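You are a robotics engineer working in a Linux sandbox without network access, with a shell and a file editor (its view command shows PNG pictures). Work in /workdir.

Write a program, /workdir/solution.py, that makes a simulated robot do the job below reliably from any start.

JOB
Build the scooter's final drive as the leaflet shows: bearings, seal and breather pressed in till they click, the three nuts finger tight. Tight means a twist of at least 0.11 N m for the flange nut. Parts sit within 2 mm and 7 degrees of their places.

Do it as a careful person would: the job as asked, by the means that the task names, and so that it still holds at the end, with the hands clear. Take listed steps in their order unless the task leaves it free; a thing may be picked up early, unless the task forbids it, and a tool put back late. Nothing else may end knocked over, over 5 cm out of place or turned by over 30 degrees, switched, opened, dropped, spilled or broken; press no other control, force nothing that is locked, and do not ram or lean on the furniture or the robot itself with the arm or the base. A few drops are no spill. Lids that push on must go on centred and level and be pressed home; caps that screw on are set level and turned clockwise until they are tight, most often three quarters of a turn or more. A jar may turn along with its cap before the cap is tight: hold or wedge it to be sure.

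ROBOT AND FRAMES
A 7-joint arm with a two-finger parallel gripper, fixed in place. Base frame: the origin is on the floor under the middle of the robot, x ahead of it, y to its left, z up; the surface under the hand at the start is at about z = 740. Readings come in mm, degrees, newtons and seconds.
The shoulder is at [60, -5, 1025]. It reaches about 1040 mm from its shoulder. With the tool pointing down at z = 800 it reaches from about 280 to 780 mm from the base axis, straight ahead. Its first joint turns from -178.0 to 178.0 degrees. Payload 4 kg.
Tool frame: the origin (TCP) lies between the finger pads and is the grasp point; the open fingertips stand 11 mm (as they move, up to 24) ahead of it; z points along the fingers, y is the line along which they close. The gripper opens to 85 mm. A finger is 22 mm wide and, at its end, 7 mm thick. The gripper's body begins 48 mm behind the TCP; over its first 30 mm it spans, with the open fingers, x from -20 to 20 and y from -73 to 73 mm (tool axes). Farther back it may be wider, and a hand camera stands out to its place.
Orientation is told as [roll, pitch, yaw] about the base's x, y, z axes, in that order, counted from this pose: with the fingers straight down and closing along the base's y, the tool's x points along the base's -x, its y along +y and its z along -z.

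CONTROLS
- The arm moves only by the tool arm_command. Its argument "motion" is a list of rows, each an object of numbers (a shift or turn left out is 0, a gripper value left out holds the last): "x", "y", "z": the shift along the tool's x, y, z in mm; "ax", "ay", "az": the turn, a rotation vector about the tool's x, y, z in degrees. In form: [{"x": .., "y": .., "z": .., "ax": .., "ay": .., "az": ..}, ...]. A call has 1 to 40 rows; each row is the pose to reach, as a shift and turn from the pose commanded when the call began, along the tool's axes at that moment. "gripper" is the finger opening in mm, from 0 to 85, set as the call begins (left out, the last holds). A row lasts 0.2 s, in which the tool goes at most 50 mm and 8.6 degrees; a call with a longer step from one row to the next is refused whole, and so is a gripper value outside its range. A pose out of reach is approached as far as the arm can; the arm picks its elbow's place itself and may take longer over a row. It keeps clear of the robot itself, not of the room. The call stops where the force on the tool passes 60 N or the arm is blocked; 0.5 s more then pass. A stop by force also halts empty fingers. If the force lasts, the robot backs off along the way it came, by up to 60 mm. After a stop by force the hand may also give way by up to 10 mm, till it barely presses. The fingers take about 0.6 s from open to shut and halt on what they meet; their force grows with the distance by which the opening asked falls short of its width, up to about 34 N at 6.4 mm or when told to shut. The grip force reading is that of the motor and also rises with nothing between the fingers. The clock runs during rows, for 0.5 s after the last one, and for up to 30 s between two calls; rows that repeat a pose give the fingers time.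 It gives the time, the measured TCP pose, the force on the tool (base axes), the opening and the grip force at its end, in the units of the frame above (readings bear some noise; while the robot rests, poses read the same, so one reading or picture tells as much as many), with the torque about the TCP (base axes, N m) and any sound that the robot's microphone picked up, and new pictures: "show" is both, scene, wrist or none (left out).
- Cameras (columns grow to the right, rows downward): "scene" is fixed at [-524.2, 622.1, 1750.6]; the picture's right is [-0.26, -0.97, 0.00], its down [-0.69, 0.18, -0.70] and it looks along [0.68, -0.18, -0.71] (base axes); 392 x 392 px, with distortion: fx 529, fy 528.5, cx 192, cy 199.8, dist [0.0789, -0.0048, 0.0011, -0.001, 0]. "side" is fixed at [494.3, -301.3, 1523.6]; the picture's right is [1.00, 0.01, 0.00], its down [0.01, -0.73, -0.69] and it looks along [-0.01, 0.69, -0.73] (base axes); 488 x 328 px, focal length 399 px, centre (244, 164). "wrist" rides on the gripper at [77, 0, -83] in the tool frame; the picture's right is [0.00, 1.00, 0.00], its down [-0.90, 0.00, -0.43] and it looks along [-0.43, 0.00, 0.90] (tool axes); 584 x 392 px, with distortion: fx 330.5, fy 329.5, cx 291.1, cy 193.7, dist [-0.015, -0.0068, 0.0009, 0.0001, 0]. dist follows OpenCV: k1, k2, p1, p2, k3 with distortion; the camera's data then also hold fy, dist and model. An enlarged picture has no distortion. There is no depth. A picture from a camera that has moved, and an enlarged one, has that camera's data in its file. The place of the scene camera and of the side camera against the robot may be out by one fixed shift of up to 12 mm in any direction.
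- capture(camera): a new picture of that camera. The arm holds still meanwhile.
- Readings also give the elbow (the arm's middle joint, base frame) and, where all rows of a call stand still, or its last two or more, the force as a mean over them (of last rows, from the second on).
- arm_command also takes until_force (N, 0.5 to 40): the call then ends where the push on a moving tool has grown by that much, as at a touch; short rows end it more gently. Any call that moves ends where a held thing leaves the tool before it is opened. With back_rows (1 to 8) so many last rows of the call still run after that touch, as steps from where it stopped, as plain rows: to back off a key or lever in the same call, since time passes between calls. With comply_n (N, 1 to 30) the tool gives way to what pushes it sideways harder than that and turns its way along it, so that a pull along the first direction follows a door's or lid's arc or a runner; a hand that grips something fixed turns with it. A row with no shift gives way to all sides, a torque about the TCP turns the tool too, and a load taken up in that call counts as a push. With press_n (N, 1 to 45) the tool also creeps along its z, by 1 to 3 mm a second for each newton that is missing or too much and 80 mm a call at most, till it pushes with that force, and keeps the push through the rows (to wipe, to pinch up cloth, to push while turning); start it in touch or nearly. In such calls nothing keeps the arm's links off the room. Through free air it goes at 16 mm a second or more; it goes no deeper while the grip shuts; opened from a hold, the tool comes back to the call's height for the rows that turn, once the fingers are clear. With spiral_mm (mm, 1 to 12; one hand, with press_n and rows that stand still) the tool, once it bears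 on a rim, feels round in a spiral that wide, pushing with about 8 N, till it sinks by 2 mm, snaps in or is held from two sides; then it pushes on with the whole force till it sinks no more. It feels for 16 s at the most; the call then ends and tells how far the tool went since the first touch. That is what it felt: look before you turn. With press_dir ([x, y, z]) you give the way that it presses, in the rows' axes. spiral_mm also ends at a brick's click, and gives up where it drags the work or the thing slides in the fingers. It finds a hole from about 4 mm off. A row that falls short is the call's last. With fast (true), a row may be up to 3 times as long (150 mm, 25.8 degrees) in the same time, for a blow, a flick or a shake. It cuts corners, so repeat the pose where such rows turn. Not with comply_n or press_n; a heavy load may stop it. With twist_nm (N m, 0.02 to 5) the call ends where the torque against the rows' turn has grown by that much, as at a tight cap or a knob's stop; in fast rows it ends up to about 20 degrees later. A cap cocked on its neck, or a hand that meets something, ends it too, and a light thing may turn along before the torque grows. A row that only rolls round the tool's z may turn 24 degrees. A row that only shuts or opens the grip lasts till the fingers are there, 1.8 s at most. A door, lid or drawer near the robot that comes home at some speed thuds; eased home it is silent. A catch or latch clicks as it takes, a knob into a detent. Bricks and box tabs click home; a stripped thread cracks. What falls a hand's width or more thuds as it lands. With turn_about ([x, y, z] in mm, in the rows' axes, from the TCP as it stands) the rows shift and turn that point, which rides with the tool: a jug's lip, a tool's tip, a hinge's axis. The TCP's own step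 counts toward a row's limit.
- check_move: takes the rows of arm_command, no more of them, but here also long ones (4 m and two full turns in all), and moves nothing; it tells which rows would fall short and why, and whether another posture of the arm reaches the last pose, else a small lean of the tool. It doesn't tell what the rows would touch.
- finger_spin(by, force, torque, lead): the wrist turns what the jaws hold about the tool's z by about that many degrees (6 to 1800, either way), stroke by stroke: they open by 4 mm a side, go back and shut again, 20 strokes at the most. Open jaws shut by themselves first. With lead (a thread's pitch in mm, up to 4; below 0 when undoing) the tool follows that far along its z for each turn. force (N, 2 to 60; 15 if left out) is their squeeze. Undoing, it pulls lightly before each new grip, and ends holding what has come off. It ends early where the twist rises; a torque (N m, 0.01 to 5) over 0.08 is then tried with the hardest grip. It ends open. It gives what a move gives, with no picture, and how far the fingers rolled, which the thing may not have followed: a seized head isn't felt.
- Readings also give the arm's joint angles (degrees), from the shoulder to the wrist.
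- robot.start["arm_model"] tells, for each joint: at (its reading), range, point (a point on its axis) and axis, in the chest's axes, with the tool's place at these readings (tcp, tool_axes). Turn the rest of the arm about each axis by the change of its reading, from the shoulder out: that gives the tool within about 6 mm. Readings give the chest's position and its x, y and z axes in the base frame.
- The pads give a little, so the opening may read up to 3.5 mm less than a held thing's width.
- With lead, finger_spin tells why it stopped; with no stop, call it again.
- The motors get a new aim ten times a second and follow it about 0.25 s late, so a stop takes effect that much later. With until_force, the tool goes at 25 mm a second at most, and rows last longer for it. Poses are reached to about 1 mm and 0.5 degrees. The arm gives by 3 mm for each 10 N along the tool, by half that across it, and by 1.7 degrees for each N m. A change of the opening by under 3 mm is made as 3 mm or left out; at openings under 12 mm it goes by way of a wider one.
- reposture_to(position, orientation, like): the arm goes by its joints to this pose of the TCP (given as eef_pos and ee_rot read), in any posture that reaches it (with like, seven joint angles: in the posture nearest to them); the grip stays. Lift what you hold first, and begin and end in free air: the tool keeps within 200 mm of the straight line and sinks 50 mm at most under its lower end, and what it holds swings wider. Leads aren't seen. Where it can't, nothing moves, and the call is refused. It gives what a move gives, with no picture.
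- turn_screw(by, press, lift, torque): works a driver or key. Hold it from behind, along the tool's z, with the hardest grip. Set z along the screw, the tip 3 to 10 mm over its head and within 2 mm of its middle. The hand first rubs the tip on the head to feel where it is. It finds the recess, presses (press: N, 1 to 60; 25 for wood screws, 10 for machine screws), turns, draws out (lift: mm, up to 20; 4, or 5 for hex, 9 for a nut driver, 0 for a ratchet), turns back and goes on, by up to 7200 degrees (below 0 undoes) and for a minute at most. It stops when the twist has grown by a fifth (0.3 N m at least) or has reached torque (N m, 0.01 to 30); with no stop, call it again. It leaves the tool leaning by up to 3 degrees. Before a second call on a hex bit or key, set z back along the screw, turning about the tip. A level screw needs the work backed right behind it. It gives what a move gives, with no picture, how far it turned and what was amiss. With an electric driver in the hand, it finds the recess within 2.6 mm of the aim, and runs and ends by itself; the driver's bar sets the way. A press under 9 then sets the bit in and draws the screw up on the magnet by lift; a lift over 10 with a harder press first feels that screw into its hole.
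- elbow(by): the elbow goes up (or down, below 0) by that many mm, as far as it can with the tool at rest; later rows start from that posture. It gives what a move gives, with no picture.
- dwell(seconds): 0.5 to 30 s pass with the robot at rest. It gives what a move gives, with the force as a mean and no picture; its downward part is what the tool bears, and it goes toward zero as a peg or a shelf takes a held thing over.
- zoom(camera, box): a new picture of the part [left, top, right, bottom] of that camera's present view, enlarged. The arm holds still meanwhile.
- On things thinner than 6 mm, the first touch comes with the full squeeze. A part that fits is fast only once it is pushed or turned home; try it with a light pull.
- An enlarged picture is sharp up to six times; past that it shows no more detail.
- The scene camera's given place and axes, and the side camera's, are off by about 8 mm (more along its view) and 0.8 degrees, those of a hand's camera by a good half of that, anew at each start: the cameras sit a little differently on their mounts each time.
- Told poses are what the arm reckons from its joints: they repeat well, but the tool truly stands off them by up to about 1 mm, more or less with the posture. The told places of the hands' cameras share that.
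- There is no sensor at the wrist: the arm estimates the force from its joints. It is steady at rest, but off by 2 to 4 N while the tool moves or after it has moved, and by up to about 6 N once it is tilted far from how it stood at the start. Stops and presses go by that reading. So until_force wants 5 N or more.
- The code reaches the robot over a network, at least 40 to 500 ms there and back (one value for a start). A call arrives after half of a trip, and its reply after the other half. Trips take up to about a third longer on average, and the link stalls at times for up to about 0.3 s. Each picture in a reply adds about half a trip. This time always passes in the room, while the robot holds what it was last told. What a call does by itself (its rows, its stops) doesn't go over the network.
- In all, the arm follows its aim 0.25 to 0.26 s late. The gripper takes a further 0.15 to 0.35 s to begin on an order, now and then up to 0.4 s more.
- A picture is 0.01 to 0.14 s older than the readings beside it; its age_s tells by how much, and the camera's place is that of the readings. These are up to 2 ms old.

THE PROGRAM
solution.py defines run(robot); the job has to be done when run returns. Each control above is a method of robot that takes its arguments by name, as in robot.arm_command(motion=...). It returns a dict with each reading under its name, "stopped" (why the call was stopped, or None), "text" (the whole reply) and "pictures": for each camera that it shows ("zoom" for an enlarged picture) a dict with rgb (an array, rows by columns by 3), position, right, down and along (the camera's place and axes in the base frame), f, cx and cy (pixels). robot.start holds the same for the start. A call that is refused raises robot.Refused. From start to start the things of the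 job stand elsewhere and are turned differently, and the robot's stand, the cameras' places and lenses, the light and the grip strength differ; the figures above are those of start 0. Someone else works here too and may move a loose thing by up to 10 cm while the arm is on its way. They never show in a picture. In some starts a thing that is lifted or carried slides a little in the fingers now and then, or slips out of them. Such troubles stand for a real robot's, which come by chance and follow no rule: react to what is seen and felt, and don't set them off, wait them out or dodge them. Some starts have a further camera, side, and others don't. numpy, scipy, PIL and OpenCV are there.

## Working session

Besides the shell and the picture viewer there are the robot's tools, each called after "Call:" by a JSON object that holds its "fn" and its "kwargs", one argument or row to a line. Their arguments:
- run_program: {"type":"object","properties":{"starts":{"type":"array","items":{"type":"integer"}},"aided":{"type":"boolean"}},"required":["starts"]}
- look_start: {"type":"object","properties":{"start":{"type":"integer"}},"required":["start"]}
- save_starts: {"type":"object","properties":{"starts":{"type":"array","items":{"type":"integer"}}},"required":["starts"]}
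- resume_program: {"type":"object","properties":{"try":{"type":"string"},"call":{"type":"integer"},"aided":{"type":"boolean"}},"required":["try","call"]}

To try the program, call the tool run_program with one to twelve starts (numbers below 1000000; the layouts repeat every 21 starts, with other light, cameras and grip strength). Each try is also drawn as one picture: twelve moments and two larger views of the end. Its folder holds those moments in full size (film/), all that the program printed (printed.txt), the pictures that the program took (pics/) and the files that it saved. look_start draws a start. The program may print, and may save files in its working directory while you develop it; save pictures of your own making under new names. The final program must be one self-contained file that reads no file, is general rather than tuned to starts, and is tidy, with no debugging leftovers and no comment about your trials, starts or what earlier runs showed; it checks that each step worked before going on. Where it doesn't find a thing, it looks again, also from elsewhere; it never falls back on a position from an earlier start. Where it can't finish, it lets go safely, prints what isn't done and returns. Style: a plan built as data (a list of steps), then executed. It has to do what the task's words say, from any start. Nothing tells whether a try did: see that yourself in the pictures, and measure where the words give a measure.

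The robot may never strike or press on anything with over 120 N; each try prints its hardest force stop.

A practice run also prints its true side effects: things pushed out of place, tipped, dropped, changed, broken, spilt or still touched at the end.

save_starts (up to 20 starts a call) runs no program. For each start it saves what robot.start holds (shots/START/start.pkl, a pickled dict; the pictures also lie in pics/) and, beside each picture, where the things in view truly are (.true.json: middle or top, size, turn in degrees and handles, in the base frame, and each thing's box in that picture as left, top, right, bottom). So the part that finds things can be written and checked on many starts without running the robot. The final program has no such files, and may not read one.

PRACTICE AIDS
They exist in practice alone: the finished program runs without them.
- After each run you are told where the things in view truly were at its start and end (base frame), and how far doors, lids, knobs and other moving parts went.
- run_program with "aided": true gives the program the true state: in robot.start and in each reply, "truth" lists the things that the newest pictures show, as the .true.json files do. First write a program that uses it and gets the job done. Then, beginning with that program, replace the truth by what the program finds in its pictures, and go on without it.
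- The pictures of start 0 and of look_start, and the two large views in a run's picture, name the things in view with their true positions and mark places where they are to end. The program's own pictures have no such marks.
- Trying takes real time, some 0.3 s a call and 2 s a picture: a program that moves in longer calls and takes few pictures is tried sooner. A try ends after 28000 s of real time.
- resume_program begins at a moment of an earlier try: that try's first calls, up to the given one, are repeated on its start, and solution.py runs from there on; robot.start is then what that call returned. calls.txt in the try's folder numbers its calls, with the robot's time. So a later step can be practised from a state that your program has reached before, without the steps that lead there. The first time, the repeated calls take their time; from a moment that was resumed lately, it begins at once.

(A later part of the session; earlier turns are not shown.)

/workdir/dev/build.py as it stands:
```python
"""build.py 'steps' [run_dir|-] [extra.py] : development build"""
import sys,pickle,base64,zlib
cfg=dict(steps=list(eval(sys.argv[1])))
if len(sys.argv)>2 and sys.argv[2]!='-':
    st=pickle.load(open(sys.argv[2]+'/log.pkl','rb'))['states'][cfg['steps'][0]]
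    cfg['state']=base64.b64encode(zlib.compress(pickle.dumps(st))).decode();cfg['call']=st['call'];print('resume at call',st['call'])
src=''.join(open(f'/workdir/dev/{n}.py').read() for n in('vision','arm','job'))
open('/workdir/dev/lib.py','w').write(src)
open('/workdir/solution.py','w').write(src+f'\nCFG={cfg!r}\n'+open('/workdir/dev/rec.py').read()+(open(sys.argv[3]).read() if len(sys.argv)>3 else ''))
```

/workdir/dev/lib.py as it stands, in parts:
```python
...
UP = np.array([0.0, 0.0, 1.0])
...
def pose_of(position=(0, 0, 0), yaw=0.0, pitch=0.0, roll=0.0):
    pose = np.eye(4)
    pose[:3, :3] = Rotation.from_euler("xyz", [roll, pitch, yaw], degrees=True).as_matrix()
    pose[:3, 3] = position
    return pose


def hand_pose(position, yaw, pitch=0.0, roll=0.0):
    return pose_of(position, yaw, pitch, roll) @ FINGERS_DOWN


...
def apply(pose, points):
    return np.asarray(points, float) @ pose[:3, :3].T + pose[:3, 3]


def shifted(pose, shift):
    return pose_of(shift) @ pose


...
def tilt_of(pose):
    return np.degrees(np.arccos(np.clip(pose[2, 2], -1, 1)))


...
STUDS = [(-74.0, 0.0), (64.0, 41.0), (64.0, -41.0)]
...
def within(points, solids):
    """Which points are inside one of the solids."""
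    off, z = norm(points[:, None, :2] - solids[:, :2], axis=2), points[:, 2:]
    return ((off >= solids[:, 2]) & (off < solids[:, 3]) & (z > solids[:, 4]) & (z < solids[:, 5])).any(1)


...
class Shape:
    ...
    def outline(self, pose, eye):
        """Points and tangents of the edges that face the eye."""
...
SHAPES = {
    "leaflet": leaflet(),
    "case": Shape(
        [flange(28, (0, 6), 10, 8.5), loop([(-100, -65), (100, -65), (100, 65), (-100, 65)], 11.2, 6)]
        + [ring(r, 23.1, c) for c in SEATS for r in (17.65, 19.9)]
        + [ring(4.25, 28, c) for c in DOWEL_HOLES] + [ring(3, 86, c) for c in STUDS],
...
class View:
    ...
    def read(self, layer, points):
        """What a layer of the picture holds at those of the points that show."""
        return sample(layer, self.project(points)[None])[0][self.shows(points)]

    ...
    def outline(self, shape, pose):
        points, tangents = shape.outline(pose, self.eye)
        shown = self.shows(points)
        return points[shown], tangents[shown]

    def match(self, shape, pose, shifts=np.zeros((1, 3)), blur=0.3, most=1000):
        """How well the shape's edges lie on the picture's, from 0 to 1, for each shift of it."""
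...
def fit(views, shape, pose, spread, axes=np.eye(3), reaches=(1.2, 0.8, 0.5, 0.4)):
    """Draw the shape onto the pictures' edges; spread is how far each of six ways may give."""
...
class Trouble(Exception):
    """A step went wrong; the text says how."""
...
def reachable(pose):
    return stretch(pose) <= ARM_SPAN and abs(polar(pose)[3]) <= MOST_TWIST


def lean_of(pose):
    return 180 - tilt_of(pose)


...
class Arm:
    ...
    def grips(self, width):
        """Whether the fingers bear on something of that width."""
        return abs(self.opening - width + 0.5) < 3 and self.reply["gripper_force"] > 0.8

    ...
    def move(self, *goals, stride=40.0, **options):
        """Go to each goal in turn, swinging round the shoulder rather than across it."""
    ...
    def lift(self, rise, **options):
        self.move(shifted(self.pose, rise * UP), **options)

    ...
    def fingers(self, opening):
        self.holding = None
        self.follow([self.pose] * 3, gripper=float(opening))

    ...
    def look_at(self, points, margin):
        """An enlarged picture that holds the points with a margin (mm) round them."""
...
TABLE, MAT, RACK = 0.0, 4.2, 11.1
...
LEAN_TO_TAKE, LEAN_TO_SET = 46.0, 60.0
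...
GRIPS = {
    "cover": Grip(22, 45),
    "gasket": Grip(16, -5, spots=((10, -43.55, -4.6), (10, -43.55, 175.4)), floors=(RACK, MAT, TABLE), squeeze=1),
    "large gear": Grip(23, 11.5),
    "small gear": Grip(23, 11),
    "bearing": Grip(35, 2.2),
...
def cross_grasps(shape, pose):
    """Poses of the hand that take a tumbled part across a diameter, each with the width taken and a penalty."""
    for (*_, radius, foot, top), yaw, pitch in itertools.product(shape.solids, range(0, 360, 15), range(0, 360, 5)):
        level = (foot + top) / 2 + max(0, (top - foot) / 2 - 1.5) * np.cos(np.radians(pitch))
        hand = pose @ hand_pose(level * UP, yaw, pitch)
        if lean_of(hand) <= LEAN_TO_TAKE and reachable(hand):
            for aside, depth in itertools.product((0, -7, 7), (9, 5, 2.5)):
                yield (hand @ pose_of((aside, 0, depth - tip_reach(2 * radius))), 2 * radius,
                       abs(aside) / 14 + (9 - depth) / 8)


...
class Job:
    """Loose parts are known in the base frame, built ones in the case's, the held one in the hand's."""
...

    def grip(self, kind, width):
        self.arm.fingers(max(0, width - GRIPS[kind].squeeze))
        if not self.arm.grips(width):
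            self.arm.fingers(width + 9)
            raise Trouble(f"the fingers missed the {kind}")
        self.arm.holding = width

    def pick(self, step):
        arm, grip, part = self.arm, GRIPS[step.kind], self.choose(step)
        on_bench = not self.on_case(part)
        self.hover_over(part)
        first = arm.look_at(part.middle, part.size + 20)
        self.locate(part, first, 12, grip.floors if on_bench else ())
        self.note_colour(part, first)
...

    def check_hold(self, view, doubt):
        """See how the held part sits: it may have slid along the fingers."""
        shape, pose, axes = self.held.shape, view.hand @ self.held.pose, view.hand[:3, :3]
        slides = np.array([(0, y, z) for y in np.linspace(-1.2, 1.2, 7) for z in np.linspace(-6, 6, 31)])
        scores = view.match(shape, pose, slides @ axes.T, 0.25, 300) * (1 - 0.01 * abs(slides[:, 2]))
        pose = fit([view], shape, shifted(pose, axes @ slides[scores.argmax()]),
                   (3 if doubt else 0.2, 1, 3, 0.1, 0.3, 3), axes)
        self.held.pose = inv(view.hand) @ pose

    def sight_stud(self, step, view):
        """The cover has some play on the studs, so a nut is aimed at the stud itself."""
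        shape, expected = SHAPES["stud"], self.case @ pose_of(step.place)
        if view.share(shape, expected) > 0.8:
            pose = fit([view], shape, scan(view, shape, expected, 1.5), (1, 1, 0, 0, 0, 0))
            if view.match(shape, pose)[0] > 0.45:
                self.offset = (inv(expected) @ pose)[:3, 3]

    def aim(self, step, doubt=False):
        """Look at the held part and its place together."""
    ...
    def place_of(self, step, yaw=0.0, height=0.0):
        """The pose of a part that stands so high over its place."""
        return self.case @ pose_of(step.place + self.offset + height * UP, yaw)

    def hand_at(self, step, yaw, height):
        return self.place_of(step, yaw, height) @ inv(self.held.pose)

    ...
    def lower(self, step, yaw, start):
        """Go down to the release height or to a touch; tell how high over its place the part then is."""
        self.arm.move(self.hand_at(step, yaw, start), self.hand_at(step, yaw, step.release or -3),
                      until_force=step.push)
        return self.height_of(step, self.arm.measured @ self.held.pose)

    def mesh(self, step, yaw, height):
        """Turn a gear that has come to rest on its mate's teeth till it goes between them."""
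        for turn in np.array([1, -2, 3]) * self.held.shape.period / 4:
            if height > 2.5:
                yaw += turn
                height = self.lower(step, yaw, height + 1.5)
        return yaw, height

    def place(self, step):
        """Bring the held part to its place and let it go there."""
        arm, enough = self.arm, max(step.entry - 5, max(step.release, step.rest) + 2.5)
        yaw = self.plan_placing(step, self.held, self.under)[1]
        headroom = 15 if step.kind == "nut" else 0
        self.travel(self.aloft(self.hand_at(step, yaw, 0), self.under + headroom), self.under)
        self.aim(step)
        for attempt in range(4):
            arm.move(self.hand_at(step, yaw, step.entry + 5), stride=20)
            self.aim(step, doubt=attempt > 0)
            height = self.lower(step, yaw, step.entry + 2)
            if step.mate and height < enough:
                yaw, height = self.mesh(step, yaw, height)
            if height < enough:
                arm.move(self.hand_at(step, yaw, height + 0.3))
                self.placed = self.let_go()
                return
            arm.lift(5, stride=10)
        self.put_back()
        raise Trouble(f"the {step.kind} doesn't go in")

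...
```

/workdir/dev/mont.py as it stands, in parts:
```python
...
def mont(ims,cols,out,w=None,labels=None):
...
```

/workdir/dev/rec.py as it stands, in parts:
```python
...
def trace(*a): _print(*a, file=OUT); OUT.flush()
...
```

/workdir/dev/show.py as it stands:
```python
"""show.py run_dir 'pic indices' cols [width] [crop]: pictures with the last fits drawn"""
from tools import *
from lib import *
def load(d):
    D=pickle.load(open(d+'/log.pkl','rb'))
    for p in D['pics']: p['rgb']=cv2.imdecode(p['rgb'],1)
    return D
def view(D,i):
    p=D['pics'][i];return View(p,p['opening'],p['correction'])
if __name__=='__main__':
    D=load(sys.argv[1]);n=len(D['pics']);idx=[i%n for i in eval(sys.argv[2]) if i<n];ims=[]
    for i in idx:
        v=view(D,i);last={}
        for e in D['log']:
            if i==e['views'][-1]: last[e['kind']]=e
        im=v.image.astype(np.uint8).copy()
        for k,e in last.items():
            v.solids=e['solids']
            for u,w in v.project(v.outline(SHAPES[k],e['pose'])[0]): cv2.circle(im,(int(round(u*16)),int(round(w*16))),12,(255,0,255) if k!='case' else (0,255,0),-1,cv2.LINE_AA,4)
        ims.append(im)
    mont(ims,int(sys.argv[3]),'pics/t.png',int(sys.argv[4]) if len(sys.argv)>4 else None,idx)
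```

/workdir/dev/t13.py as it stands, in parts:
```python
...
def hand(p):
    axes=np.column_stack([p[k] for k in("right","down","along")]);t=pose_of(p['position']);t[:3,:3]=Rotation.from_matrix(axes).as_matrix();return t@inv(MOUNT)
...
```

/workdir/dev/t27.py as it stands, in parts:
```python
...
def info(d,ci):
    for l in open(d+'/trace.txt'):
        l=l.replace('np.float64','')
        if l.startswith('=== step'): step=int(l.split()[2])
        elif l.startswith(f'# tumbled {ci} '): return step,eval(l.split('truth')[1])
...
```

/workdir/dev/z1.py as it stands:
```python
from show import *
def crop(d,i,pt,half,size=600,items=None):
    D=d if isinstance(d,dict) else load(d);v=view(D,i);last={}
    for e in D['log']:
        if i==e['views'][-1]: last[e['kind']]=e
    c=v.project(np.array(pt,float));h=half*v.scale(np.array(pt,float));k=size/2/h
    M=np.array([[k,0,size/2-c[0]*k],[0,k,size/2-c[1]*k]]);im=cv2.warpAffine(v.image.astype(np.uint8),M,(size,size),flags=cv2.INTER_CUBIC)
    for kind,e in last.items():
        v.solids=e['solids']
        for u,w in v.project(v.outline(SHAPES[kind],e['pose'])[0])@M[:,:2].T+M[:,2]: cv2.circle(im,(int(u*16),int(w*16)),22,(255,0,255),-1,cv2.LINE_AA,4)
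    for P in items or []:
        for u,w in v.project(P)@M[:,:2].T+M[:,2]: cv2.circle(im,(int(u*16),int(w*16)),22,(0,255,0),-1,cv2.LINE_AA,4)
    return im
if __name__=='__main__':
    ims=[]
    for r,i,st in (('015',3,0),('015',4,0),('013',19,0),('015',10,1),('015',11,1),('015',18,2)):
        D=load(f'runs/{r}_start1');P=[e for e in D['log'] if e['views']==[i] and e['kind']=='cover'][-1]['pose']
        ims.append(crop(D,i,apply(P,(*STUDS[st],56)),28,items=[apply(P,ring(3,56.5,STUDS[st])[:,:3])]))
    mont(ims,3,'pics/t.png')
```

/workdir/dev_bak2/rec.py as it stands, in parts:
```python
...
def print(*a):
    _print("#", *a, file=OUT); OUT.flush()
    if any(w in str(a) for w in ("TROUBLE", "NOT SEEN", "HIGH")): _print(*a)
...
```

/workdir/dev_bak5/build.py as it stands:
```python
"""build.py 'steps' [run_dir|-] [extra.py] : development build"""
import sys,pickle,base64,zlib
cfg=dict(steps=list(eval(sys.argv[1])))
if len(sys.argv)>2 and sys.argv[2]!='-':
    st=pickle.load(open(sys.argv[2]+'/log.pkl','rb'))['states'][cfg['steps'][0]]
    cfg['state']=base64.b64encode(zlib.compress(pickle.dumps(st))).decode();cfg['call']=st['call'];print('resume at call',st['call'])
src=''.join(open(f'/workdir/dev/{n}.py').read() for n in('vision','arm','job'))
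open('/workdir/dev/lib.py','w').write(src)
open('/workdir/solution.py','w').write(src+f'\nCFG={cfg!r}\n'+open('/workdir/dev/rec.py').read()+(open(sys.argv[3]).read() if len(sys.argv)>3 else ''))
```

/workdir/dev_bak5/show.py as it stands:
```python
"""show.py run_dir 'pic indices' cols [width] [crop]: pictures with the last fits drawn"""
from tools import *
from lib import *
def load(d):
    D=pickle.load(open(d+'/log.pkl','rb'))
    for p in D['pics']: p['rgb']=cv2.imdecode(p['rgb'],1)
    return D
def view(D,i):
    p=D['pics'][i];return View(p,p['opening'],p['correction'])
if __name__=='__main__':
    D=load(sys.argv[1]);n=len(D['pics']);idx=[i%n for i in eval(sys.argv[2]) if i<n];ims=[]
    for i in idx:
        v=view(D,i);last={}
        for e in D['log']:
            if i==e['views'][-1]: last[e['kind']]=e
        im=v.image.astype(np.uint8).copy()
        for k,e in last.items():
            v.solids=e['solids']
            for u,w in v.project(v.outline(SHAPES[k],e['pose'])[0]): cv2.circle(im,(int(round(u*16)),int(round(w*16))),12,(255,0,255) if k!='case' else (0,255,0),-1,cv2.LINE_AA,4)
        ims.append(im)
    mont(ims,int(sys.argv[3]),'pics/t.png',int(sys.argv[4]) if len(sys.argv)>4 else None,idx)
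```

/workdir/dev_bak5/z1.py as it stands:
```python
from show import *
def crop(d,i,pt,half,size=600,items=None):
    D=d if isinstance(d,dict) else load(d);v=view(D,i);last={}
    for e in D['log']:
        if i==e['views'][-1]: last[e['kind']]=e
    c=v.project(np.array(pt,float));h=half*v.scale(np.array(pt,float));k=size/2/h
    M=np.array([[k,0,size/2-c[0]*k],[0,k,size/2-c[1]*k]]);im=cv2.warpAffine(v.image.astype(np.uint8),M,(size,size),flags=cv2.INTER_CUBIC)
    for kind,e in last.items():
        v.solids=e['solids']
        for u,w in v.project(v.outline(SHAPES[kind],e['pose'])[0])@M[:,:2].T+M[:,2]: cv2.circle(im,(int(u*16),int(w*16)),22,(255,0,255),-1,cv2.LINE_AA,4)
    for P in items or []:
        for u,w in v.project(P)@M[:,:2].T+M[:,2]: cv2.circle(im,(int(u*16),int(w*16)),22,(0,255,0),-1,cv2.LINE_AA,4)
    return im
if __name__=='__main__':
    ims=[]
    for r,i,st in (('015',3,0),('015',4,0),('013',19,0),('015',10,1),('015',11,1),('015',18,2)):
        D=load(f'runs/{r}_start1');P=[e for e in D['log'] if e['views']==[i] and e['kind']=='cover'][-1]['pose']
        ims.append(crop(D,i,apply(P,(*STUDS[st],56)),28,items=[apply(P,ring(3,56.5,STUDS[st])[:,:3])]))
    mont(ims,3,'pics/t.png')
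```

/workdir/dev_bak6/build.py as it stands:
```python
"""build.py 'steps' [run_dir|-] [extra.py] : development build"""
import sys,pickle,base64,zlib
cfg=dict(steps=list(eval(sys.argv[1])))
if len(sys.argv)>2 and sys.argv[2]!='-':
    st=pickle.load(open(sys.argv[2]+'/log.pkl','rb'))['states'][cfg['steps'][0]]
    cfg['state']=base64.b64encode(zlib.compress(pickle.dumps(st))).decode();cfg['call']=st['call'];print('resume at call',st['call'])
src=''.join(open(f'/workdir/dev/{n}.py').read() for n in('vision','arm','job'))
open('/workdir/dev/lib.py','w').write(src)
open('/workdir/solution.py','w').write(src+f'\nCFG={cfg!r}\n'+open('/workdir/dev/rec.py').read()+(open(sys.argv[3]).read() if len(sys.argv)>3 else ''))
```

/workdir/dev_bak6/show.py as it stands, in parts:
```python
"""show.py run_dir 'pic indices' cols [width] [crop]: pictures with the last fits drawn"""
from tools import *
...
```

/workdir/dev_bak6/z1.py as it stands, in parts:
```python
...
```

```bash
cd /workdir; cat > dev/t32.py <<'EOF'
from show import *
D=load('runs/024_start54');sh=SHAPES['countershaft'];ims=[]
from z1 import crop
for i in (41,42):
    v=view(D,i);e=[e for e in D['log'] if e['views']==[41] and e['kind']=='countershaft'][0];H=inv(view(D,41).hand)@e['start']
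    P=v.hand@H;ax=v.hand[:3,:3];res=[]
    sl=np.array([(x,0,z) for x in np.linspace(-6,6,13) for z in np.linspace(-8,20,57)])
    for pitch in range(-20,21,2):
      for yaw in range(-15,15,3):
        Q=v.hand@pose_of((0,0,15),0,pitch)@pose_of((0,0,-15))@H@pose_of(yaw=yaw)
        s=v.match(sh,Q,sl@ax.T,0.4,300);res.append((round(float(s.max()),2),pitch,yaw,sl[s.argmax()],shifted(Q,ax@sl[s.argmax()])))
    res.sort(key=lambda r:-r[0]);print(i,[r[:4] for r in res[:4]])
    F=fit([v],sh,res[0][4],(3,1,3,0.1,5,5),ax);print(v.match(sh,F),(inv(v.hand)@F)[:3,3]-H[:3,3],tilt_of(F))
    D['log']=D['log'];ims.append(crop(dict(D,log=[]),i,apply(F,(0,0,30)),35,600,[v.outline(sh,F)[0]]))
mont(ims,2,'pics/t.png')
EOF
python3 dev/t32.py
```

```text
41 [(0.35, 2, 9, array([ 0.,  0., 19.])), (0.34, -20, 3, array([-6.,  0., -2.])), (0.34, 0, 12, array([ 3.,  0., 14.])), (0.34, 2, 12, array([ 3. ,  0. , 14.5]))]
[0.65] [ 1.14 -0.83 18.94] 1.8481762061249696
42 [(0.37, 0, 9, array([ 0. ,  0. , 17.5])), (0.37, 2, 9, array([ 0.,  0., 18.])), (0.35, -2, 9, array([ 2.,  0., 14.])), (0.35, -2, 12, array([ 3. ,  0. , 12.5]))]
[0.66] [-0.31 -0.82 17.91] 0.08131180865622407
```

View /workdir/pics/t.png

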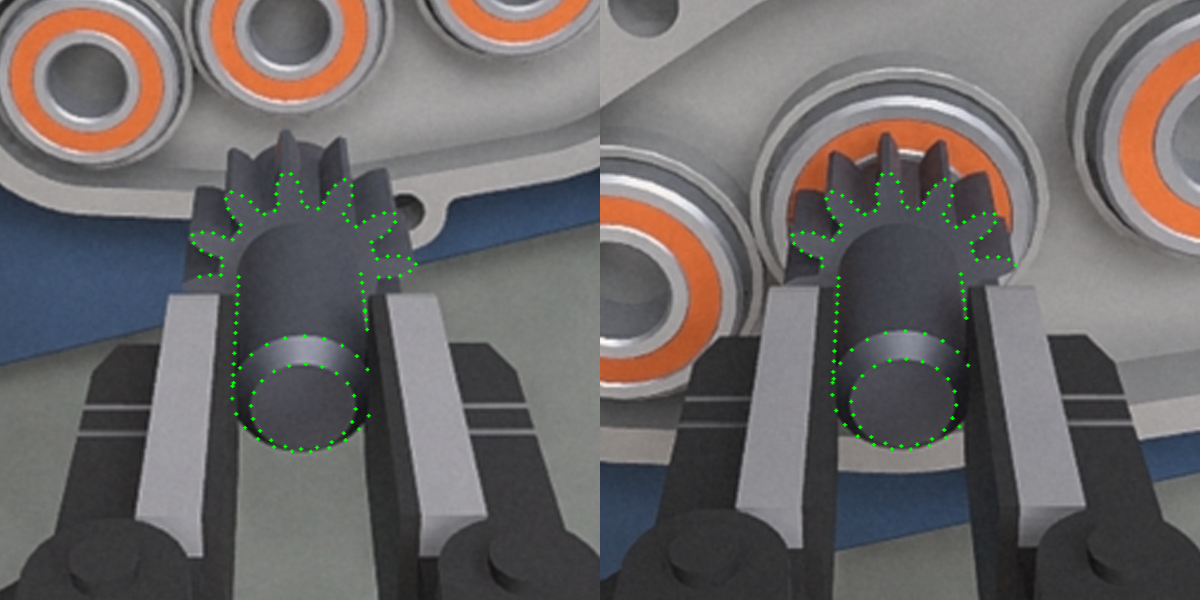

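```bash
cd /workdir; cat > dev/t33.py <<'EOF'
import re,glob,collections,numpy as np
Q=collections.defaultdict(list);G=collections.defaultdict(list)
for d in sorted(glob.glob('runs/024_start*')):
    L=open(d+'/trace.txt').read().split('\n')
    for a,b,c in zip(L,L[1:],L[2:]):
        m=re.match(r'\s+fit ([a-z ]+) \[(\d+)\].*q ([\d.-]+)',b);n=re.match(r'\s+fit (case|cover) \[(\d+)\]',c)
        if 'zoom' in a and m and n and m[1]!='case' and m[2]==n[2] and not(m[1]=='cover' and n[1]=='cover'): Q[m[1]].append(float(m[3]))
        m=re.match(r'\s+fit ([a-z ]+) \[(.*?)\].*q ([\d.-]+)',b)
        if m and c.startswith('# gauge'): G[m[1]].append(float(m[3]))
for k,v in Q.items(): print('hold',k,len(v),np.sort(v)[:6],np.median(v))
for k,v in G.items(): print('gauge',k,len(v),np.sort(v)[:6],np.median(v))
EOF
python3 dev/t33.py; grep -h "# lower" runs/024_start*/trace.txt | wc -l; for d in runs/024_start*; do awk '/=== step/{s=$3} /# lower/{n[s]++} END{for(k in n) if(n[k]>1) printf "%s:%s ", k, n[k]; print ""}' $d/trace.txt; done; grep -h "# gauge" runs/024_start45/trace.txt | tr '\n' ' ' | sed 's/np.float64//g; s/# gauge//g'
```

```text
hold bearing 60 [0.72 0.76 0.79 0.79 0.79 0.8 ] 0.89
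hold countershaft 25 [0.11 0.17 0.18 0.18 0.2  0.42] 0.53
hold output shaft 20 [0.53 0.59 0.59 0.6  0.61 0.61] 0.64
hold large gear 20 [0.64 0.64 0.66 0.68 0.68 0.69] 0.74
hold collar 20 [0.79 0.8  0.81 0.82 0.82 0.82] 0.83
hold input shaft 20 [0.65 0.68 0.68 0.69 0.7  0.7 ] 0.74
hold small gear 20 [0.33 0.33 0.75 0.79 0.79 0.79] 0.815
hold washer 20 [0.67 0.75 0.76 0.77 0.78 0.79] 0.83
hold dowel 40 [0.34 0.35 0.36 0.39 0.39 0.4 ] 0.515
hold gasket 20 [0.73 0.74 0.85 0.85 0.85 0.87] 0.88
hold cover 20 [0.54 0.55 0.67 0.68 0.69 0.69] 0.755
hold nut 60 [0.76 0.76 0.76 0.77 0.78 0.79] 0.88
hold seal 21 [0.63 0.66 0.66 0.68 0.7  0.71] 0.73
hold breather 20 [0.69 0.69 0.69 0.7  0.71 0.71] 0.765
gauge bearing 60 [0.75 0.78 0.8  0.8  0.84 0.85] 0.92
gauge countershaft 10 [0.58 0.62 0.66 0.66 0.69 0.71] 0.7
gauge output shaft 10 [0.6  0.66 0.66 0.68 0.71 0.72] 0.715
gauge large gear 10 [0.65 0.66 0.66 0.69 0.7  0.72] 0.71
gauge collar 10 [0.88 0.91 0.92 0.92 0.93 0.94] 0.935
gauge input shaft 10 [0.75 0.76 0.77 0.78 0.78 0.79] 0.785
gauge small gear 10 [0.76 0.8  0.8  0.81 0.81 0.81] 0.81
gauge washer 10 [0.74 0.76 0.78 0.81 0.83 0.86] 0.845
gauge dowel 20 [0.56 0.57 0.58 0.61 0.62 0.65] 0.675
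gauge gasket 10 [0.61 0.68 0.7  0.72 0.72 0.74] 0.73
gauge cover 10 [0.61 0.65 0.65 0.66 0.66 0.66] 0.66
gauge nut 90 [0.83 0.84 0.85 0.85 0.86 0.87] 0.91
gauge seal 20 [0.73 0.77 0.77 0.8  0.8  0.8 ] 0.825
gauge breather 17 [0.82 0.89 0.9  0.9  0.91 0.91] 0.91
195






17:2 


3:5 
 ((1.1), False)   ((-0.1), True)   ((1.1), False)   ((0.0), True)   ((1.3), False)   ((-0.2), True)   ((0.0), False)   ((-0.0), False)   ((0.8), False)   ((0.3), False)   ((0.3), False)   ((-0.0), False)   ((0.2), False)   ((-0.1), False)   ((-0.5), False)   ((0.2), False)   ((-0.2), False)   ((6.5), False)   ((1.2), False)   ((-0.8), False)   ((6.7), False)   ((1.4), False)   ((-0.7), False)   ((6.4), False)   ((1.0), False)   ((-1.1), False)   ((1.1), False)   ((0.2), True)   ((0.6), False)   ((-0.4), True)  
```

```bash
cd /workdir; grep -n "fit small gear.*q 0.33" runs/024_start*/trace.txt | cut -c1-160; d=$(grep -l "fit small gear.*q 0.33" runs/024_start*/trace.txt | head -1); awk '/=== step 8 /,/=== step 9 /' $d | tail -26 | cut -c1-170;  grep -n "fit cover.*q 0.5[45]" runs/024_start*/trace.txt | cut -c1-160 | head -20
```

```text
runs/024_start45/trace.txt:346:   fit small gear [71] [379.85 486.22 850.88] d [ 0.05 -0.01 -0.01] yaw 77.3 tilt 0.4 q 0.33
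runs/024_start45/trace.txt:350:   fit small gear [72] [378.48 486.69 814.98] d [ 0.02 -0.01  0.05] yaw 76.9 tilt 0.2 q 0.33
   fit small gear [68, 69] [508.98 118.87 745.79] d [-0.01 -0.01  0.  ] yaw -1.0 tilt 0.0 q 0.86
   fit small gear [68, 69] [506.09 118.35 741.59] d [-0.23 -0.01  0.  ] yaw -1.1 tilt 0.0 q 0.65
   fit small gear [69] [508.99 118.87 745.79] d [0.01 0.01 0.  ] yaw -1.0 tilt 0.0 q 0.86
193 484s arm 3 {'until_force': 7} t 295.2 [509.1, 119.1, 780.9] [0.1, 0.1, -165.8] F [1.0, 0.6, 0.7] w 32.5 0.1 e 1341  
194 zoom pic 70
   fit small gear [70] [509.08 118.82 745.79] d [ 0.09 -0.05 -0.  ] yaw -1.1 tilt 0.0 q 0.87
195 487s arm 3 {'gripper': 0.0} t 297.1 [509.2, 119.4, 781.1] [0.1, 0.1, -165.7] F [-0.2, 1.0, 1.1] w 22.9 44.5 e 1342  
196 489s arm 4 {} t 298.4 [509.4, 118.9, 795.1] [0.1, 0.1, -165.7] F [0.2, 0.2, -0.7] w 22.9 44.1 e 1349  
197 493s arm 18 {} t 302.7 [379.8, 486.4, 887.2] [-0.3, 0.3, -87.4] F [-1.1, 0.5, 0.0] w 22.9 43.6 e 1323  
198 zoom pic 71
   fit small gear [71] [379.85 486.22 850.88] d [ 0.05 -0.01 -0.01] yaw 77.3 tilt 0.4 q 0.33
   fit case [71] [379.57 485.1  741.59] d [ 0.08 -0.01 -0.  ] yaw -51.9 tilt 0.0 q 0.78
199 496s arm 3 {} t 304.3 [378.2, 487.3, 850.8] [-0.1, -0.1, -87.0] F [0.0, -0.2, -0.8] w 22.9 44.4 e 1310  
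200 zoom pic 72
   fit small gear [72] [378.48 486.69 814.98] d [ 0.02 -0.01  0.05] yaw 76.9 tilt 0.2 q 0.33
   fit case [72] [379.82 485.03 741.59] d [-0.26 -0.07 -0.  ] yaw -51.8 tilt 0.0 q 0.74
201 501s arm 3 {'until_force': 10.0} t 306.9 [378.4, 487.5, 819.8] [0.0, -0.1, -86.5] F [-1.3, -0.1, 4.4] w 22.9 43.7 e 1297  
# lower 0.2 
202 504s arm 2 {} t 307.8 [378.4, 487.4, 819.9] [-0.1, -0.1, -86.5] F [-0.3, 1.3, -0.9] w 22.9 44.3 e 1297  
203 506s arm 3 {'gripper': 29.0} t 309.4 [378.4, 487.5, 820.2] [-0.1, -0.1, -86.5] F [-0.7, 1.1, 0.5] w 28.9 0.1 e 1297  
204 507s arm 3 {} t 310.6 [378.3, 487.6, 838.3] [0.0, 0.0, -86.5] F [-1.1, 0.4, -0.5] w 28.9 0.0 e 1305  
205 zoom pic 73
   fit case [73] [379.77 485.01 741.59] d [-0.05 -0.02 -0.  ] yaw -51.8 tilt 0.0 q 0.81
   fit small gear [73] [378.83 486.91 783.75] d [0.3  0.32 0.76] yaw 82.1 tilt 0.1 q 0.76
# gauge (np.float64(-0.0), False) 
=== step 9 washer from call 205
runs/024_start45/trace.txt:560:   fit cover [109] [379.55 484.56 771.09] d [ 0.08 -0.43  0.  ] yaw -51.7 tilt 0.0 q 0.55
runs/024_start46/trace.txt:501:   fit cover [98] [272.57 524.96 741.15] d [0.63 0.12 0.  ] yaw -45.5 tilt 0.0 q 0.54
runs/024_start49/trace.txt:809:   fit cover [140] [623.94 -36.88 771.69] d [ 0.05  0.08 -0.  ] yaw 104.4 tilt 0.0 q 0.54
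runs/024_start51/trace.txt:528:   fit cover [102] [332.6  637.28 741.2 ] d [0.51 0.25 0.  ] yaw -37.5 tilt 0.0 q 0.55
runs/024_start52/trace.txt:567:   fit cover [110] [388.11 407.47 771.02] d [-0.1  -0.18  0.  ] yaw -37.6 tilt 0.0 q 0.54
runs/024_start54/trace.txt:553:   fit cover [106] [288.24 533.27 740.53] d [0.46 0.09 0.  ] yaw -33.6 tilt 0.0 q 0.55
runs/024_start54/trace.txt:567:   fit cover [109] [488.56 304.52 849.86] d [ 0.01 -0.   -0.48] yaw -44.5 tilt 0.3 q 0.54
runs/024_start54/trace.txt:571:   fit cover [110] [487.81 306.07 842.63] d [ 0.01  0.02 -0.13] yaw -45.0 tilt 0.3 q 0.55
```

```bash
cd /workdir; python3 - <<'EOF'
p='dev/job.py';s=open(p).read()
a=s.index('    def check_hold(');b=s.index('    def sight_stud(')
s=s[:a]+'''    def check_hold(self, view, doubt):
        """See how the held part sits: it may have slid a little along the fingers, or far, and turned."""
        shape, pose, axes = self.held.shape, view.hand @ self.held.pose, view.hand[:3, :3]
        options = []
        for farthest, turns, handicap in ((6, [0], 0), (22, range(-12, 13, 2), 0.15)):
            slides = np.array([(0, y, z) for y in np.linspace(-1.2, 1.2, 7) for z in np.arange(-6, farthest, 0.4)])
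            scores = np.array([view.match(shape, pose @ pose_of(yaw=turn), slides @ axes.T, 0.25, 300)
                               for turn in turns]) * (1 - 0.01 * abs(slides[:, 2]))
            turn, slide = np.unravel_index(scores.argmax(), scores.shape)
            found = fit([view], shape, shifted(pose @ pose_of(yaw=turns[turn]), axes @ slides[slide]),
                        (3 if doubt else 0.2, 1, 3, 0.1, 0.3, 3), axes)
            options.append((view.match(shape, found)[0] - handicap, found))
        self.held.pose = inv(view.hand) @ max(options, key=lambda option: option[0])[1]

'''+s[b:]
s=s.replace('''    def mesh(self, step, yaw, height):''','''    def eye_errors(self, step, height):
        """How far the held gasket's three eyes are from where they should be at that height."""
        eyes = np.pad(STUDS, ((0, 0), (0, 1)))
        return apply(self.arm.pose @ self.held.pose, eyes) - apply(self.place_of(step, 0, height), eyes)

    def thread(self, step):
        """Lower the gasket onto the studs by sight, as long as it stays flat; tell the height reached."""
        arm, shape, height = self.arm, self.held.shape, step.entry + 1.5
        for _ in range(6):
            arm.move(self.hand_at(step, 0, height))
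            self.aim(step)
            if norm(self.eye_errors(step, height)[:, :2], axis=1).max() < 0.4:
                break
        for drop in (6, 10):
            arm.lift(-drop, stride=6)
            height -= drop
            view = arm.look_at(self.place_of(step, 0, height)[:3, 3], shape.radius)
            pose = fit([view], shape, view.hand @ self.held.pose, (1, 1, 2, 5, 5, 2), reaches=(4, 3, 2, 1, 0.6))
            self.held.pose = inv(view.hand) @ pose
            if np.ptp(self.eye_errors(step, height)[:, 2]) > 2:
                arm.lift(step.entry - height, stride=6)
                return step.entry
        return self.lower(step, 0, height - 3)

    def mesh(self, step, yaw, height):''')
s=s.replace('''            height = self.lower(step, yaw, step.entry + 2)
''','''            height = self.thread(step) if step.kind == "gasket" else self.lower(step, yaw, step.entry + 2)
''')
s=s.replace('''        level = (foot + top) / 2 + max(0, (top - foot) / 2 - 1.5) * np.cos(np.radians(pitch))
        hand = pose @ hand_pose(level * UP, yaw, pitch)
        if lean_of(hand) <= LEAN_TO_TAKE and reachable(hand):
''','''        level = (foot + top) / 2 + max(0, (top - foot) / 2 - 1.5) * np.cos(np.radians(pitch))
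        hand, pad = pose @ hand_pose(level * UP, yaw, pitch), np.array([[radius + 1, 0, level]])
        if lean_of(hand) <= LEAN_TO_TAKE and reachable(hand) and not within(pad, shape.solids)[0]:
''')
s=s.replace('''    def grip(self, kind, width):
        self.arm.fingers(max(0, width - GRIPS[kind].squeeze))
        if not self.arm.grips(width):
            self.arm.fingers(width + 9)
            raise Trouble(f"the fingers missed the {kind}")
        self.arm.holding = width
''','''    def grip(self, kind, width):
        """Close the fingers on a part. They stop a little differently each time, so a slack grip is made anew."""
        for spare in (0, 0.2, 0.4):
            self.arm.fingers(max(0, width - GRIPS[kind].squeeze - spare))
            if self.arm.grips(width) and self.arm.reply["gripper_force"] > 1.6:
                self.arm.holding = width
                return
            slack = abs(self.arm.opening - width) < 1
            self.arm.fingers(width + 9)
            if not slack:
                break
        raise Trouble(f"the fingers missed the {kind}")
''')
s=s.replace('floors=(RACK, MAT, TABLE), squeeze=1),','floors=(RACK, MAT, TABLE), squeeze=0.9),')
open(p,'w').write(s)
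EOF
cat > dev/x5.py <<'EOF'

# ---- gasket threading statistics: thread, take off again, repeat
_ee = Job.eye_errors
def ee(s, step, h):
    e = _ee(s, step, h); trace("# EYES", round(h, 1), np.round(norm(e[:, :2], axis=1), 2), np.round(e[:, 2], 1)); return e
Job.eye_errors = ee
_thread = Job.thread
def thread(s, step):
    rng = np.random.default_rng(1)
    for k in range(8):
        if k == 6: s.offset = np.array([1.2, 1.2, 0]); trace("# OFFSET")
        h = _thread(s, step); s.offset = np.zeros(3); trace("# THREAD", k, round(h, 1))
        if k == 7: return h
        if h < 50:
            view = s.arm.look_at(s.place_of(step, 0, h)[:3, 3], 90); keep = s.held.pose
            s.held.pose = inv(view.hand) @ fit([view], s.held.shape, view.hand @ keep, (1, 1, 2, 5, 5, 2), reaches=(4, 3, 2, 1, 0.6)); s.eye_errors(step, h)
        s.arm.lift(step.entry + 8 - h, stride=8)
        s.arm.move(shifted(s.arm.pose, (*rng.normal(0, 8, 2), 10)))
        s.aim(step); s.arm.move(s.hand_at(step, 0, step.entry + 5), stride=20); s.aim(step, True); s.eye_errors(step, step.entry + 5)
Job.thread = thread
EOF
python3 dev/build.py "[12]" - dev/x5.py; python3 dev/lint.py dev/lib.py
```

```text
undefined set()
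unused ['run']
Lathed {'radius', 'solids'}
long lines [] lines 1917
```

```bash
cd /workdir; sed -i 's/for spare in (0, 0.2, 0.4):/for spare in (0, 0.15, 0.3):/' dev/job.py; python3 dev/build.py "[12]" - dev/x5.py
```

```text
(no output)
```

Call:
{"fn": "run_program", "kwargs": {
  "starts": [51,49,48,47]
}}

```text
start 51: the program ran to its end; ended at 613 s after 452 calls; force stops 0; side effects: none; picture: runs/025_start51/film.png
truly, at the start (base frame, mm): gear case on its stand middle [526.0, 435.0, 783.0], turned -38.0 degrees; dark countershaft middle [655.0, 259.0, 770.0], turned -49.0 degrees; long output shaft middle [701.0, 206.0, 785.0], turned -49.0 degrees; golden input shaft middle [711.0, 142.0, 769.0], turned -151.0 degrees; large final gear middle [587.0, 182.0, 754.0], turned -49.0 degrees; smaller counter gear middle [655.0, 104.0, 752.0], turned -49.0 degrees; bronze collar middle [876.0, 306.0, 744.0], turned 77.0 degrees; countershaft washer middle [793.0, 100.0, 752.0], turned -49.0 degrees; case dowel middle [741.0, 55.0, 755.0], turned -49.0 degrees; case dowel middle [696.0, 16.0, 755.0], turned -49.0 degrees; green case gasket middle [243.0, 519.0, 752.0], turned -37.0 degrees; gear case cover middle [332.0, 636.0, 774.0], turned -37.0 degrees; ball bearing middle [707.0, 303.0, 749.0], turned -49.0 degrees; ball bearing middle [775.0, 256.0, 749.0], turned -148.0 degrees; ball bearing middle [558.0, 117.0, 749.0], turned -138.0 degrees; flange nut middle [247.0, 749.0, 750.0], turned -37.0 degrees
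truly, at the end (base frame, mm): gear case on its stand middle [526.0, 435.0, 783.0], turned -38.0 degrees; dark countershaft middle [655.0, 259.0, 770.0], turned -49.0 degrees; long output shaft middle [701.0, 206.0, 785.0], turned -49.0 degrees; golden input shaft middle [711.0, 142.0, 769.0], turned -151.0 degrees; large final gear middle [587.0, 182.0, 754.0], turned -49.0 degrees; smaller counter gear middle [655.0, 104.0, 752.0], turned -49.0 degrees; bronze collar middle [876.0, 306.0, 744.0], turned 77.0 degrees; countershaft washer middle [793.0, 100.0, 752.0], turned -49.0 degrees; case dowel middle [741.0, 55.0, 755.0], turned -49.0 degrees; case dowel middle [696.0, 16.0, 755.0], turned -49.0 degrees; green case gasket middle [496.0, 316.0, 785.0], turned -134.0 degrees; gear case cover middle [332.0, 636.0, 774.0], turned -37.0 degrees; ball bearing middle [707.0, 303.0, 749.0], turned -49.0 degrees; ball bearing middle [775.0, 256.0, 749.0], turned -148.0 degrees; ball bearing middle [558.0, 117.0, 749.0], turned -138.0 degrees; flange nut middle [247.0, 749.0, 750.0], turned -37.0 degrees
12 the part slipped out of the fingers
12 no gasket is to be seen
12 no gasket is to be seen
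12 no gasket is to be seen
12 no gasket is to be seen
12 no gasket is to be seen
12 no gasket is to be seen
12 no gasket is to be seen
12 no gasket is to be seen
12 no gasket is to be seen
12 no gasket is to be seen
12 no gasket is to be seen
Stopped because no gasket is to be seen. Not done: wide-end bearing, middle bearing, narrow-end bearing, countershaft, output shaft, large gear, collar, input shaft, small gear, washer, first dowel, second dowel, gasket, cover, first nut, second nut, third nut, seal, breather.

start 49: the program ran to its end; ended at 308 s after 193 calls; force stops 0; side effects: none; picture: runs/025_start49/film.png
truly, at the start (base frame, mm): gear case on its stand middle [623.0, -36.0, 783.0], turned 104.0 degrees; dark countershaft middle [590.0, -215.0, 770.0], turned -90.0 degrees; long output shaft middle [590.0, -285.0, 785.0], turned -90.0 degrees; golden input shaft middle [590.0, -355.0, 770.0], turned -90.0 degrees; large final gear middle [488.0, -228.0, 754.0], turned -90.0 degrees; smaller counter gear middle [488.0, -332.0, 752.0], turned -90.0 degrees; bronze collar middle [728.0, -200.0, 744.0], turned -73.0 degrees; countershaft washer middle [590.0, -425.0, 752.0], turned -90.0 degrees; case dowel middle [522.0, -425.0, 755.0], turned -90.0 degrees; case dowel middle [462.0, -425.0, 755.0], turned -90.0 degrees; green case gasket middle [462.0, 275.0, 752.0], turned -90.0 degrees; gear case cover middle [609.0, 274.0, 774.0], turned -90.0 degrees; ball bearing middle [724.0, -368.0, 745.0], turned -70.0 degrees; ball bearing middle [658.0, -285.0, 749.0], turned -90.0 degrees; ball bearing middle [643.0, -377.0, 749.0], turned -47.0 degrees; flange nut middle [647.0, 410.0, 750.0], turned -90.0 degrees
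truly, at the end (base frame, mm): gear case on its stand middle [623.0, -36.0, 783.0], turned 104.0 degrees; dark countershaft middle [590.0, -215.0, 770.0], turned -90.0 degrees; long output shaft middle [590.0, -285.0, 785.0], turned -90.0 degrees; golden input shaft middle [590.0, -355.0, 770.0], turned -90.0 degrees; large final gear middle [488.0, -228.0, 754.0], turned -90.0 degrees; smaller counter gear middle [488.0, -332.0, 752.0], turned -90.0 degrees; bronze collar middle [728.0, -200.0, 744.0], turned -73.0 degrees; countershaft washer middle [590.0, -425.0, 752.0], turned -90.0 degrees; case dowel middle [522.0, -425.0, 755.0], turned -90.0 degrees; case dowel middle [462.0, -425.0, 755.0], turned -90.0 degrees; green case gasket middle [624.0, -35.0, 769.0], turned 104.0 degrees; gear case cover middle [609.0, 274.0, 774.0], turned -90.0 degrees; ball bearing middle [724.0, -368.0, 745.0], turned -70.0 degrees; ball bearing middle [658.0, -285.0, 749.0], turned -90.0 degrees; ball bearing middle [643.0, -377.0, 749.0], turned -47.0 degrees; flange nut middle [647.0, 410.0, 750.0], turned -90.0 degrees

start 48: the program ran to its end; ended at 304 s after 222 calls; force stops 0; side effects: gb gasket broken; picture: runs/025_start48/film.png
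truly, at the start (base frame, mm): gear case on its stand middle [432.0, 393.0, 783.0], turned -43.0 degrees; dark countershaft middle [534.0, 230.0, 770.0], turned -45.0 degrees; long output shaft middle [583.0, 180.0, 785.0], turned -45.0 degrees; golden input shaft middle [554.0, -21.0, 769.0], turned -133.0 degrees; large final gear middle [471.0, 148.0, 754.0], turned -45.0 degrees; smaller counter gear middle [557.0, 68.0, 752.0], turned -59.0 degrees; bronze collar middle [607.0, 270.0, 748.0], turned -159.0 degrees; countershaft washer middle [682.0, 81.0, 752.0], turned -45.0 degrees; case dowel middle [634.0, 33.0, 755.0], turned -45.0 degrees; case dowel middle [592.0, -9.0, 755.0], turned -45.0 degrees; green case gasket middle [112.0, 469.0, 752.0], turned -48.0 degrees; gear case cover middle [222.0, 567.0, 774.0], turned -48.0 degrees; ball bearing middle [742.0, 236.0, 745.0], turned -32.0 degrees; ball bearing middle [631.0, 228.0, 749.0], turned -45.0 degrees; ball bearing middle [698.0, 182.0, 749.0], turned -157.0 degrees; flange nut middle [160.0, 694.0, 750.0], turned -48.0 degrees
truly, at the end (base frame, mm): gear case on its stand middle [432.0, 393.0, 783.0], turned -43.0 degrees; dark countershaft middle [534.0, 230.0, 770.0], turned -45.0 degrees; long output shaft middle [583.0, 180.0, 785.0], turned -45.0 degrees; golden input shaft middle [554.0, -21.0, 769.0], turned -133.0 degrees; large final gear middle [471.0, 148.0, 754.0], turned -45.0 degrees; smaller counter gear middle [557.0, 68.0, 752.0], turned -59.0 degrees; bronze collar middle [607.0, 270.0, 748.0], turned -159.0 degrees; countershaft washer middle [682.0, 81.0, 752.0], turned -45.0 degrees; case dowel middle [634.0, 33.0, 755.0], turned -45.0 degrees; case dowel middle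 [592.0, -9.0, 755.0], turned -45.0 degrees; green case gasket middle [433.0, 391.0, 769.0], turned -43.0 degrees; gear case cover middle [222.0, 567.0, 774.0], turned -48.0 degrees; ball bearing middle [742.0, 236.0, 745.0], turned -32.0 degrees; ball bearing middle [631.0, 228.0, 749.0], turned -45.0 degrees; ball bearing middle [698.0, 182.0, 749.0], turned -157.0 degrees; flange nut middle [160.0, 694.0, 750.0], turned -48.0 degrees

start 47: the program ran to its end; ended at 266 s after 195 calls; force stops 0; side effects: none; picture: runs/025_start47/film.png
truly, at the start (base frame, mm): gear case on its stand middle [525.0, 287.0, 783.0], turned 42.0 degrees; dark countershaft middle [605.0, 159.0, 770.0], turned -45.0 degrees; long output shaft middle [654.0, 110.0, 785.0], turned -45.0 degrees; golden input shaft middle [704.0, 60.0, 770.0], turned -45.0 degrees; large final gear middle [542.0, 78.0, 754.0], turned -45.0 degrees; smaller counter gear middle [663.0, 0.0, 752.0], turned 47.0 degrees; bronze collar middle [827.0, 124.0, 744.0], turned 39.0 degrees; countershaft washer middle [753.0, 11.0, 752.0], turned -45.0 degrees; case dowel middle [705.0, -37.0, 755.0], turned -45.0 degrees; case dowel middle [663.0, -80.0, 755.0], turned -45.0 degrees; green case gasket middle [198.0, 423.0, 752.0], turned -38.0 degrees; gear case cover middle [308.0, 528.0, 774.0], turned 147.0 degrees; ball bearing middle [793.0, 224.0, 745.0], turned -49.0 degrees; ball bearing middle [677.0, 170.0, 749.0], turned -126.0 degrees; ball bearing middle [752.0, 108.0, 749.0], turned -45.0 degrees; flange nut middle [204.0, 653.0, 750.0], turned -38.0 degrees
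truly, at the end (base frame, mm): gear case on its stand middle [525.0, 287.0, 783.0], turned 42.0 degrees; dark countershaft middle [605.0, 159.0, 770.0], turned -45.0 degrees; long output shaft middle [654.0, 110.0, 785.0], turned -45.0 degrees; golden input shaft middle [704.0, 60.0, 770.0], turned -45.0 degrees; large final gear middle [542.0, 78.0, 754.0], turned -45.0 degrees; smaller counter gear middle [663.0, 0.0, 752.0], turned 47.0 degrees; bronze collar middle [827.0, 124.0, 744.0], turned 39.0 degrees; countershaft washer middle [753.0, 11.0, 752.0], turned -45.0 degrees; case dowel middle [705.0, -37.0, 755.0], turned -45.0 degrees; case dowel middle [663.0, -80.0, 755.0], turned -45.0 degrees; green case gasket middle [526.0, 288.0, 769.0], turned 42.0 degrees; gear case cover middle [308.0, 528.0, 774.0], turned 147.0 degrees; ball bearing middle [793.0, 224.0, 745.0], turned -49.0 degrees; ball bearing middle [677.0, 170.0, 749.0], turned -126.0 degrees; ball bearing middle [752.0, 108.0, 749.0], turned -45.0 degrees; flange nut middle [204.0, 653.0, 750.0], turned -38.0 degrees
```

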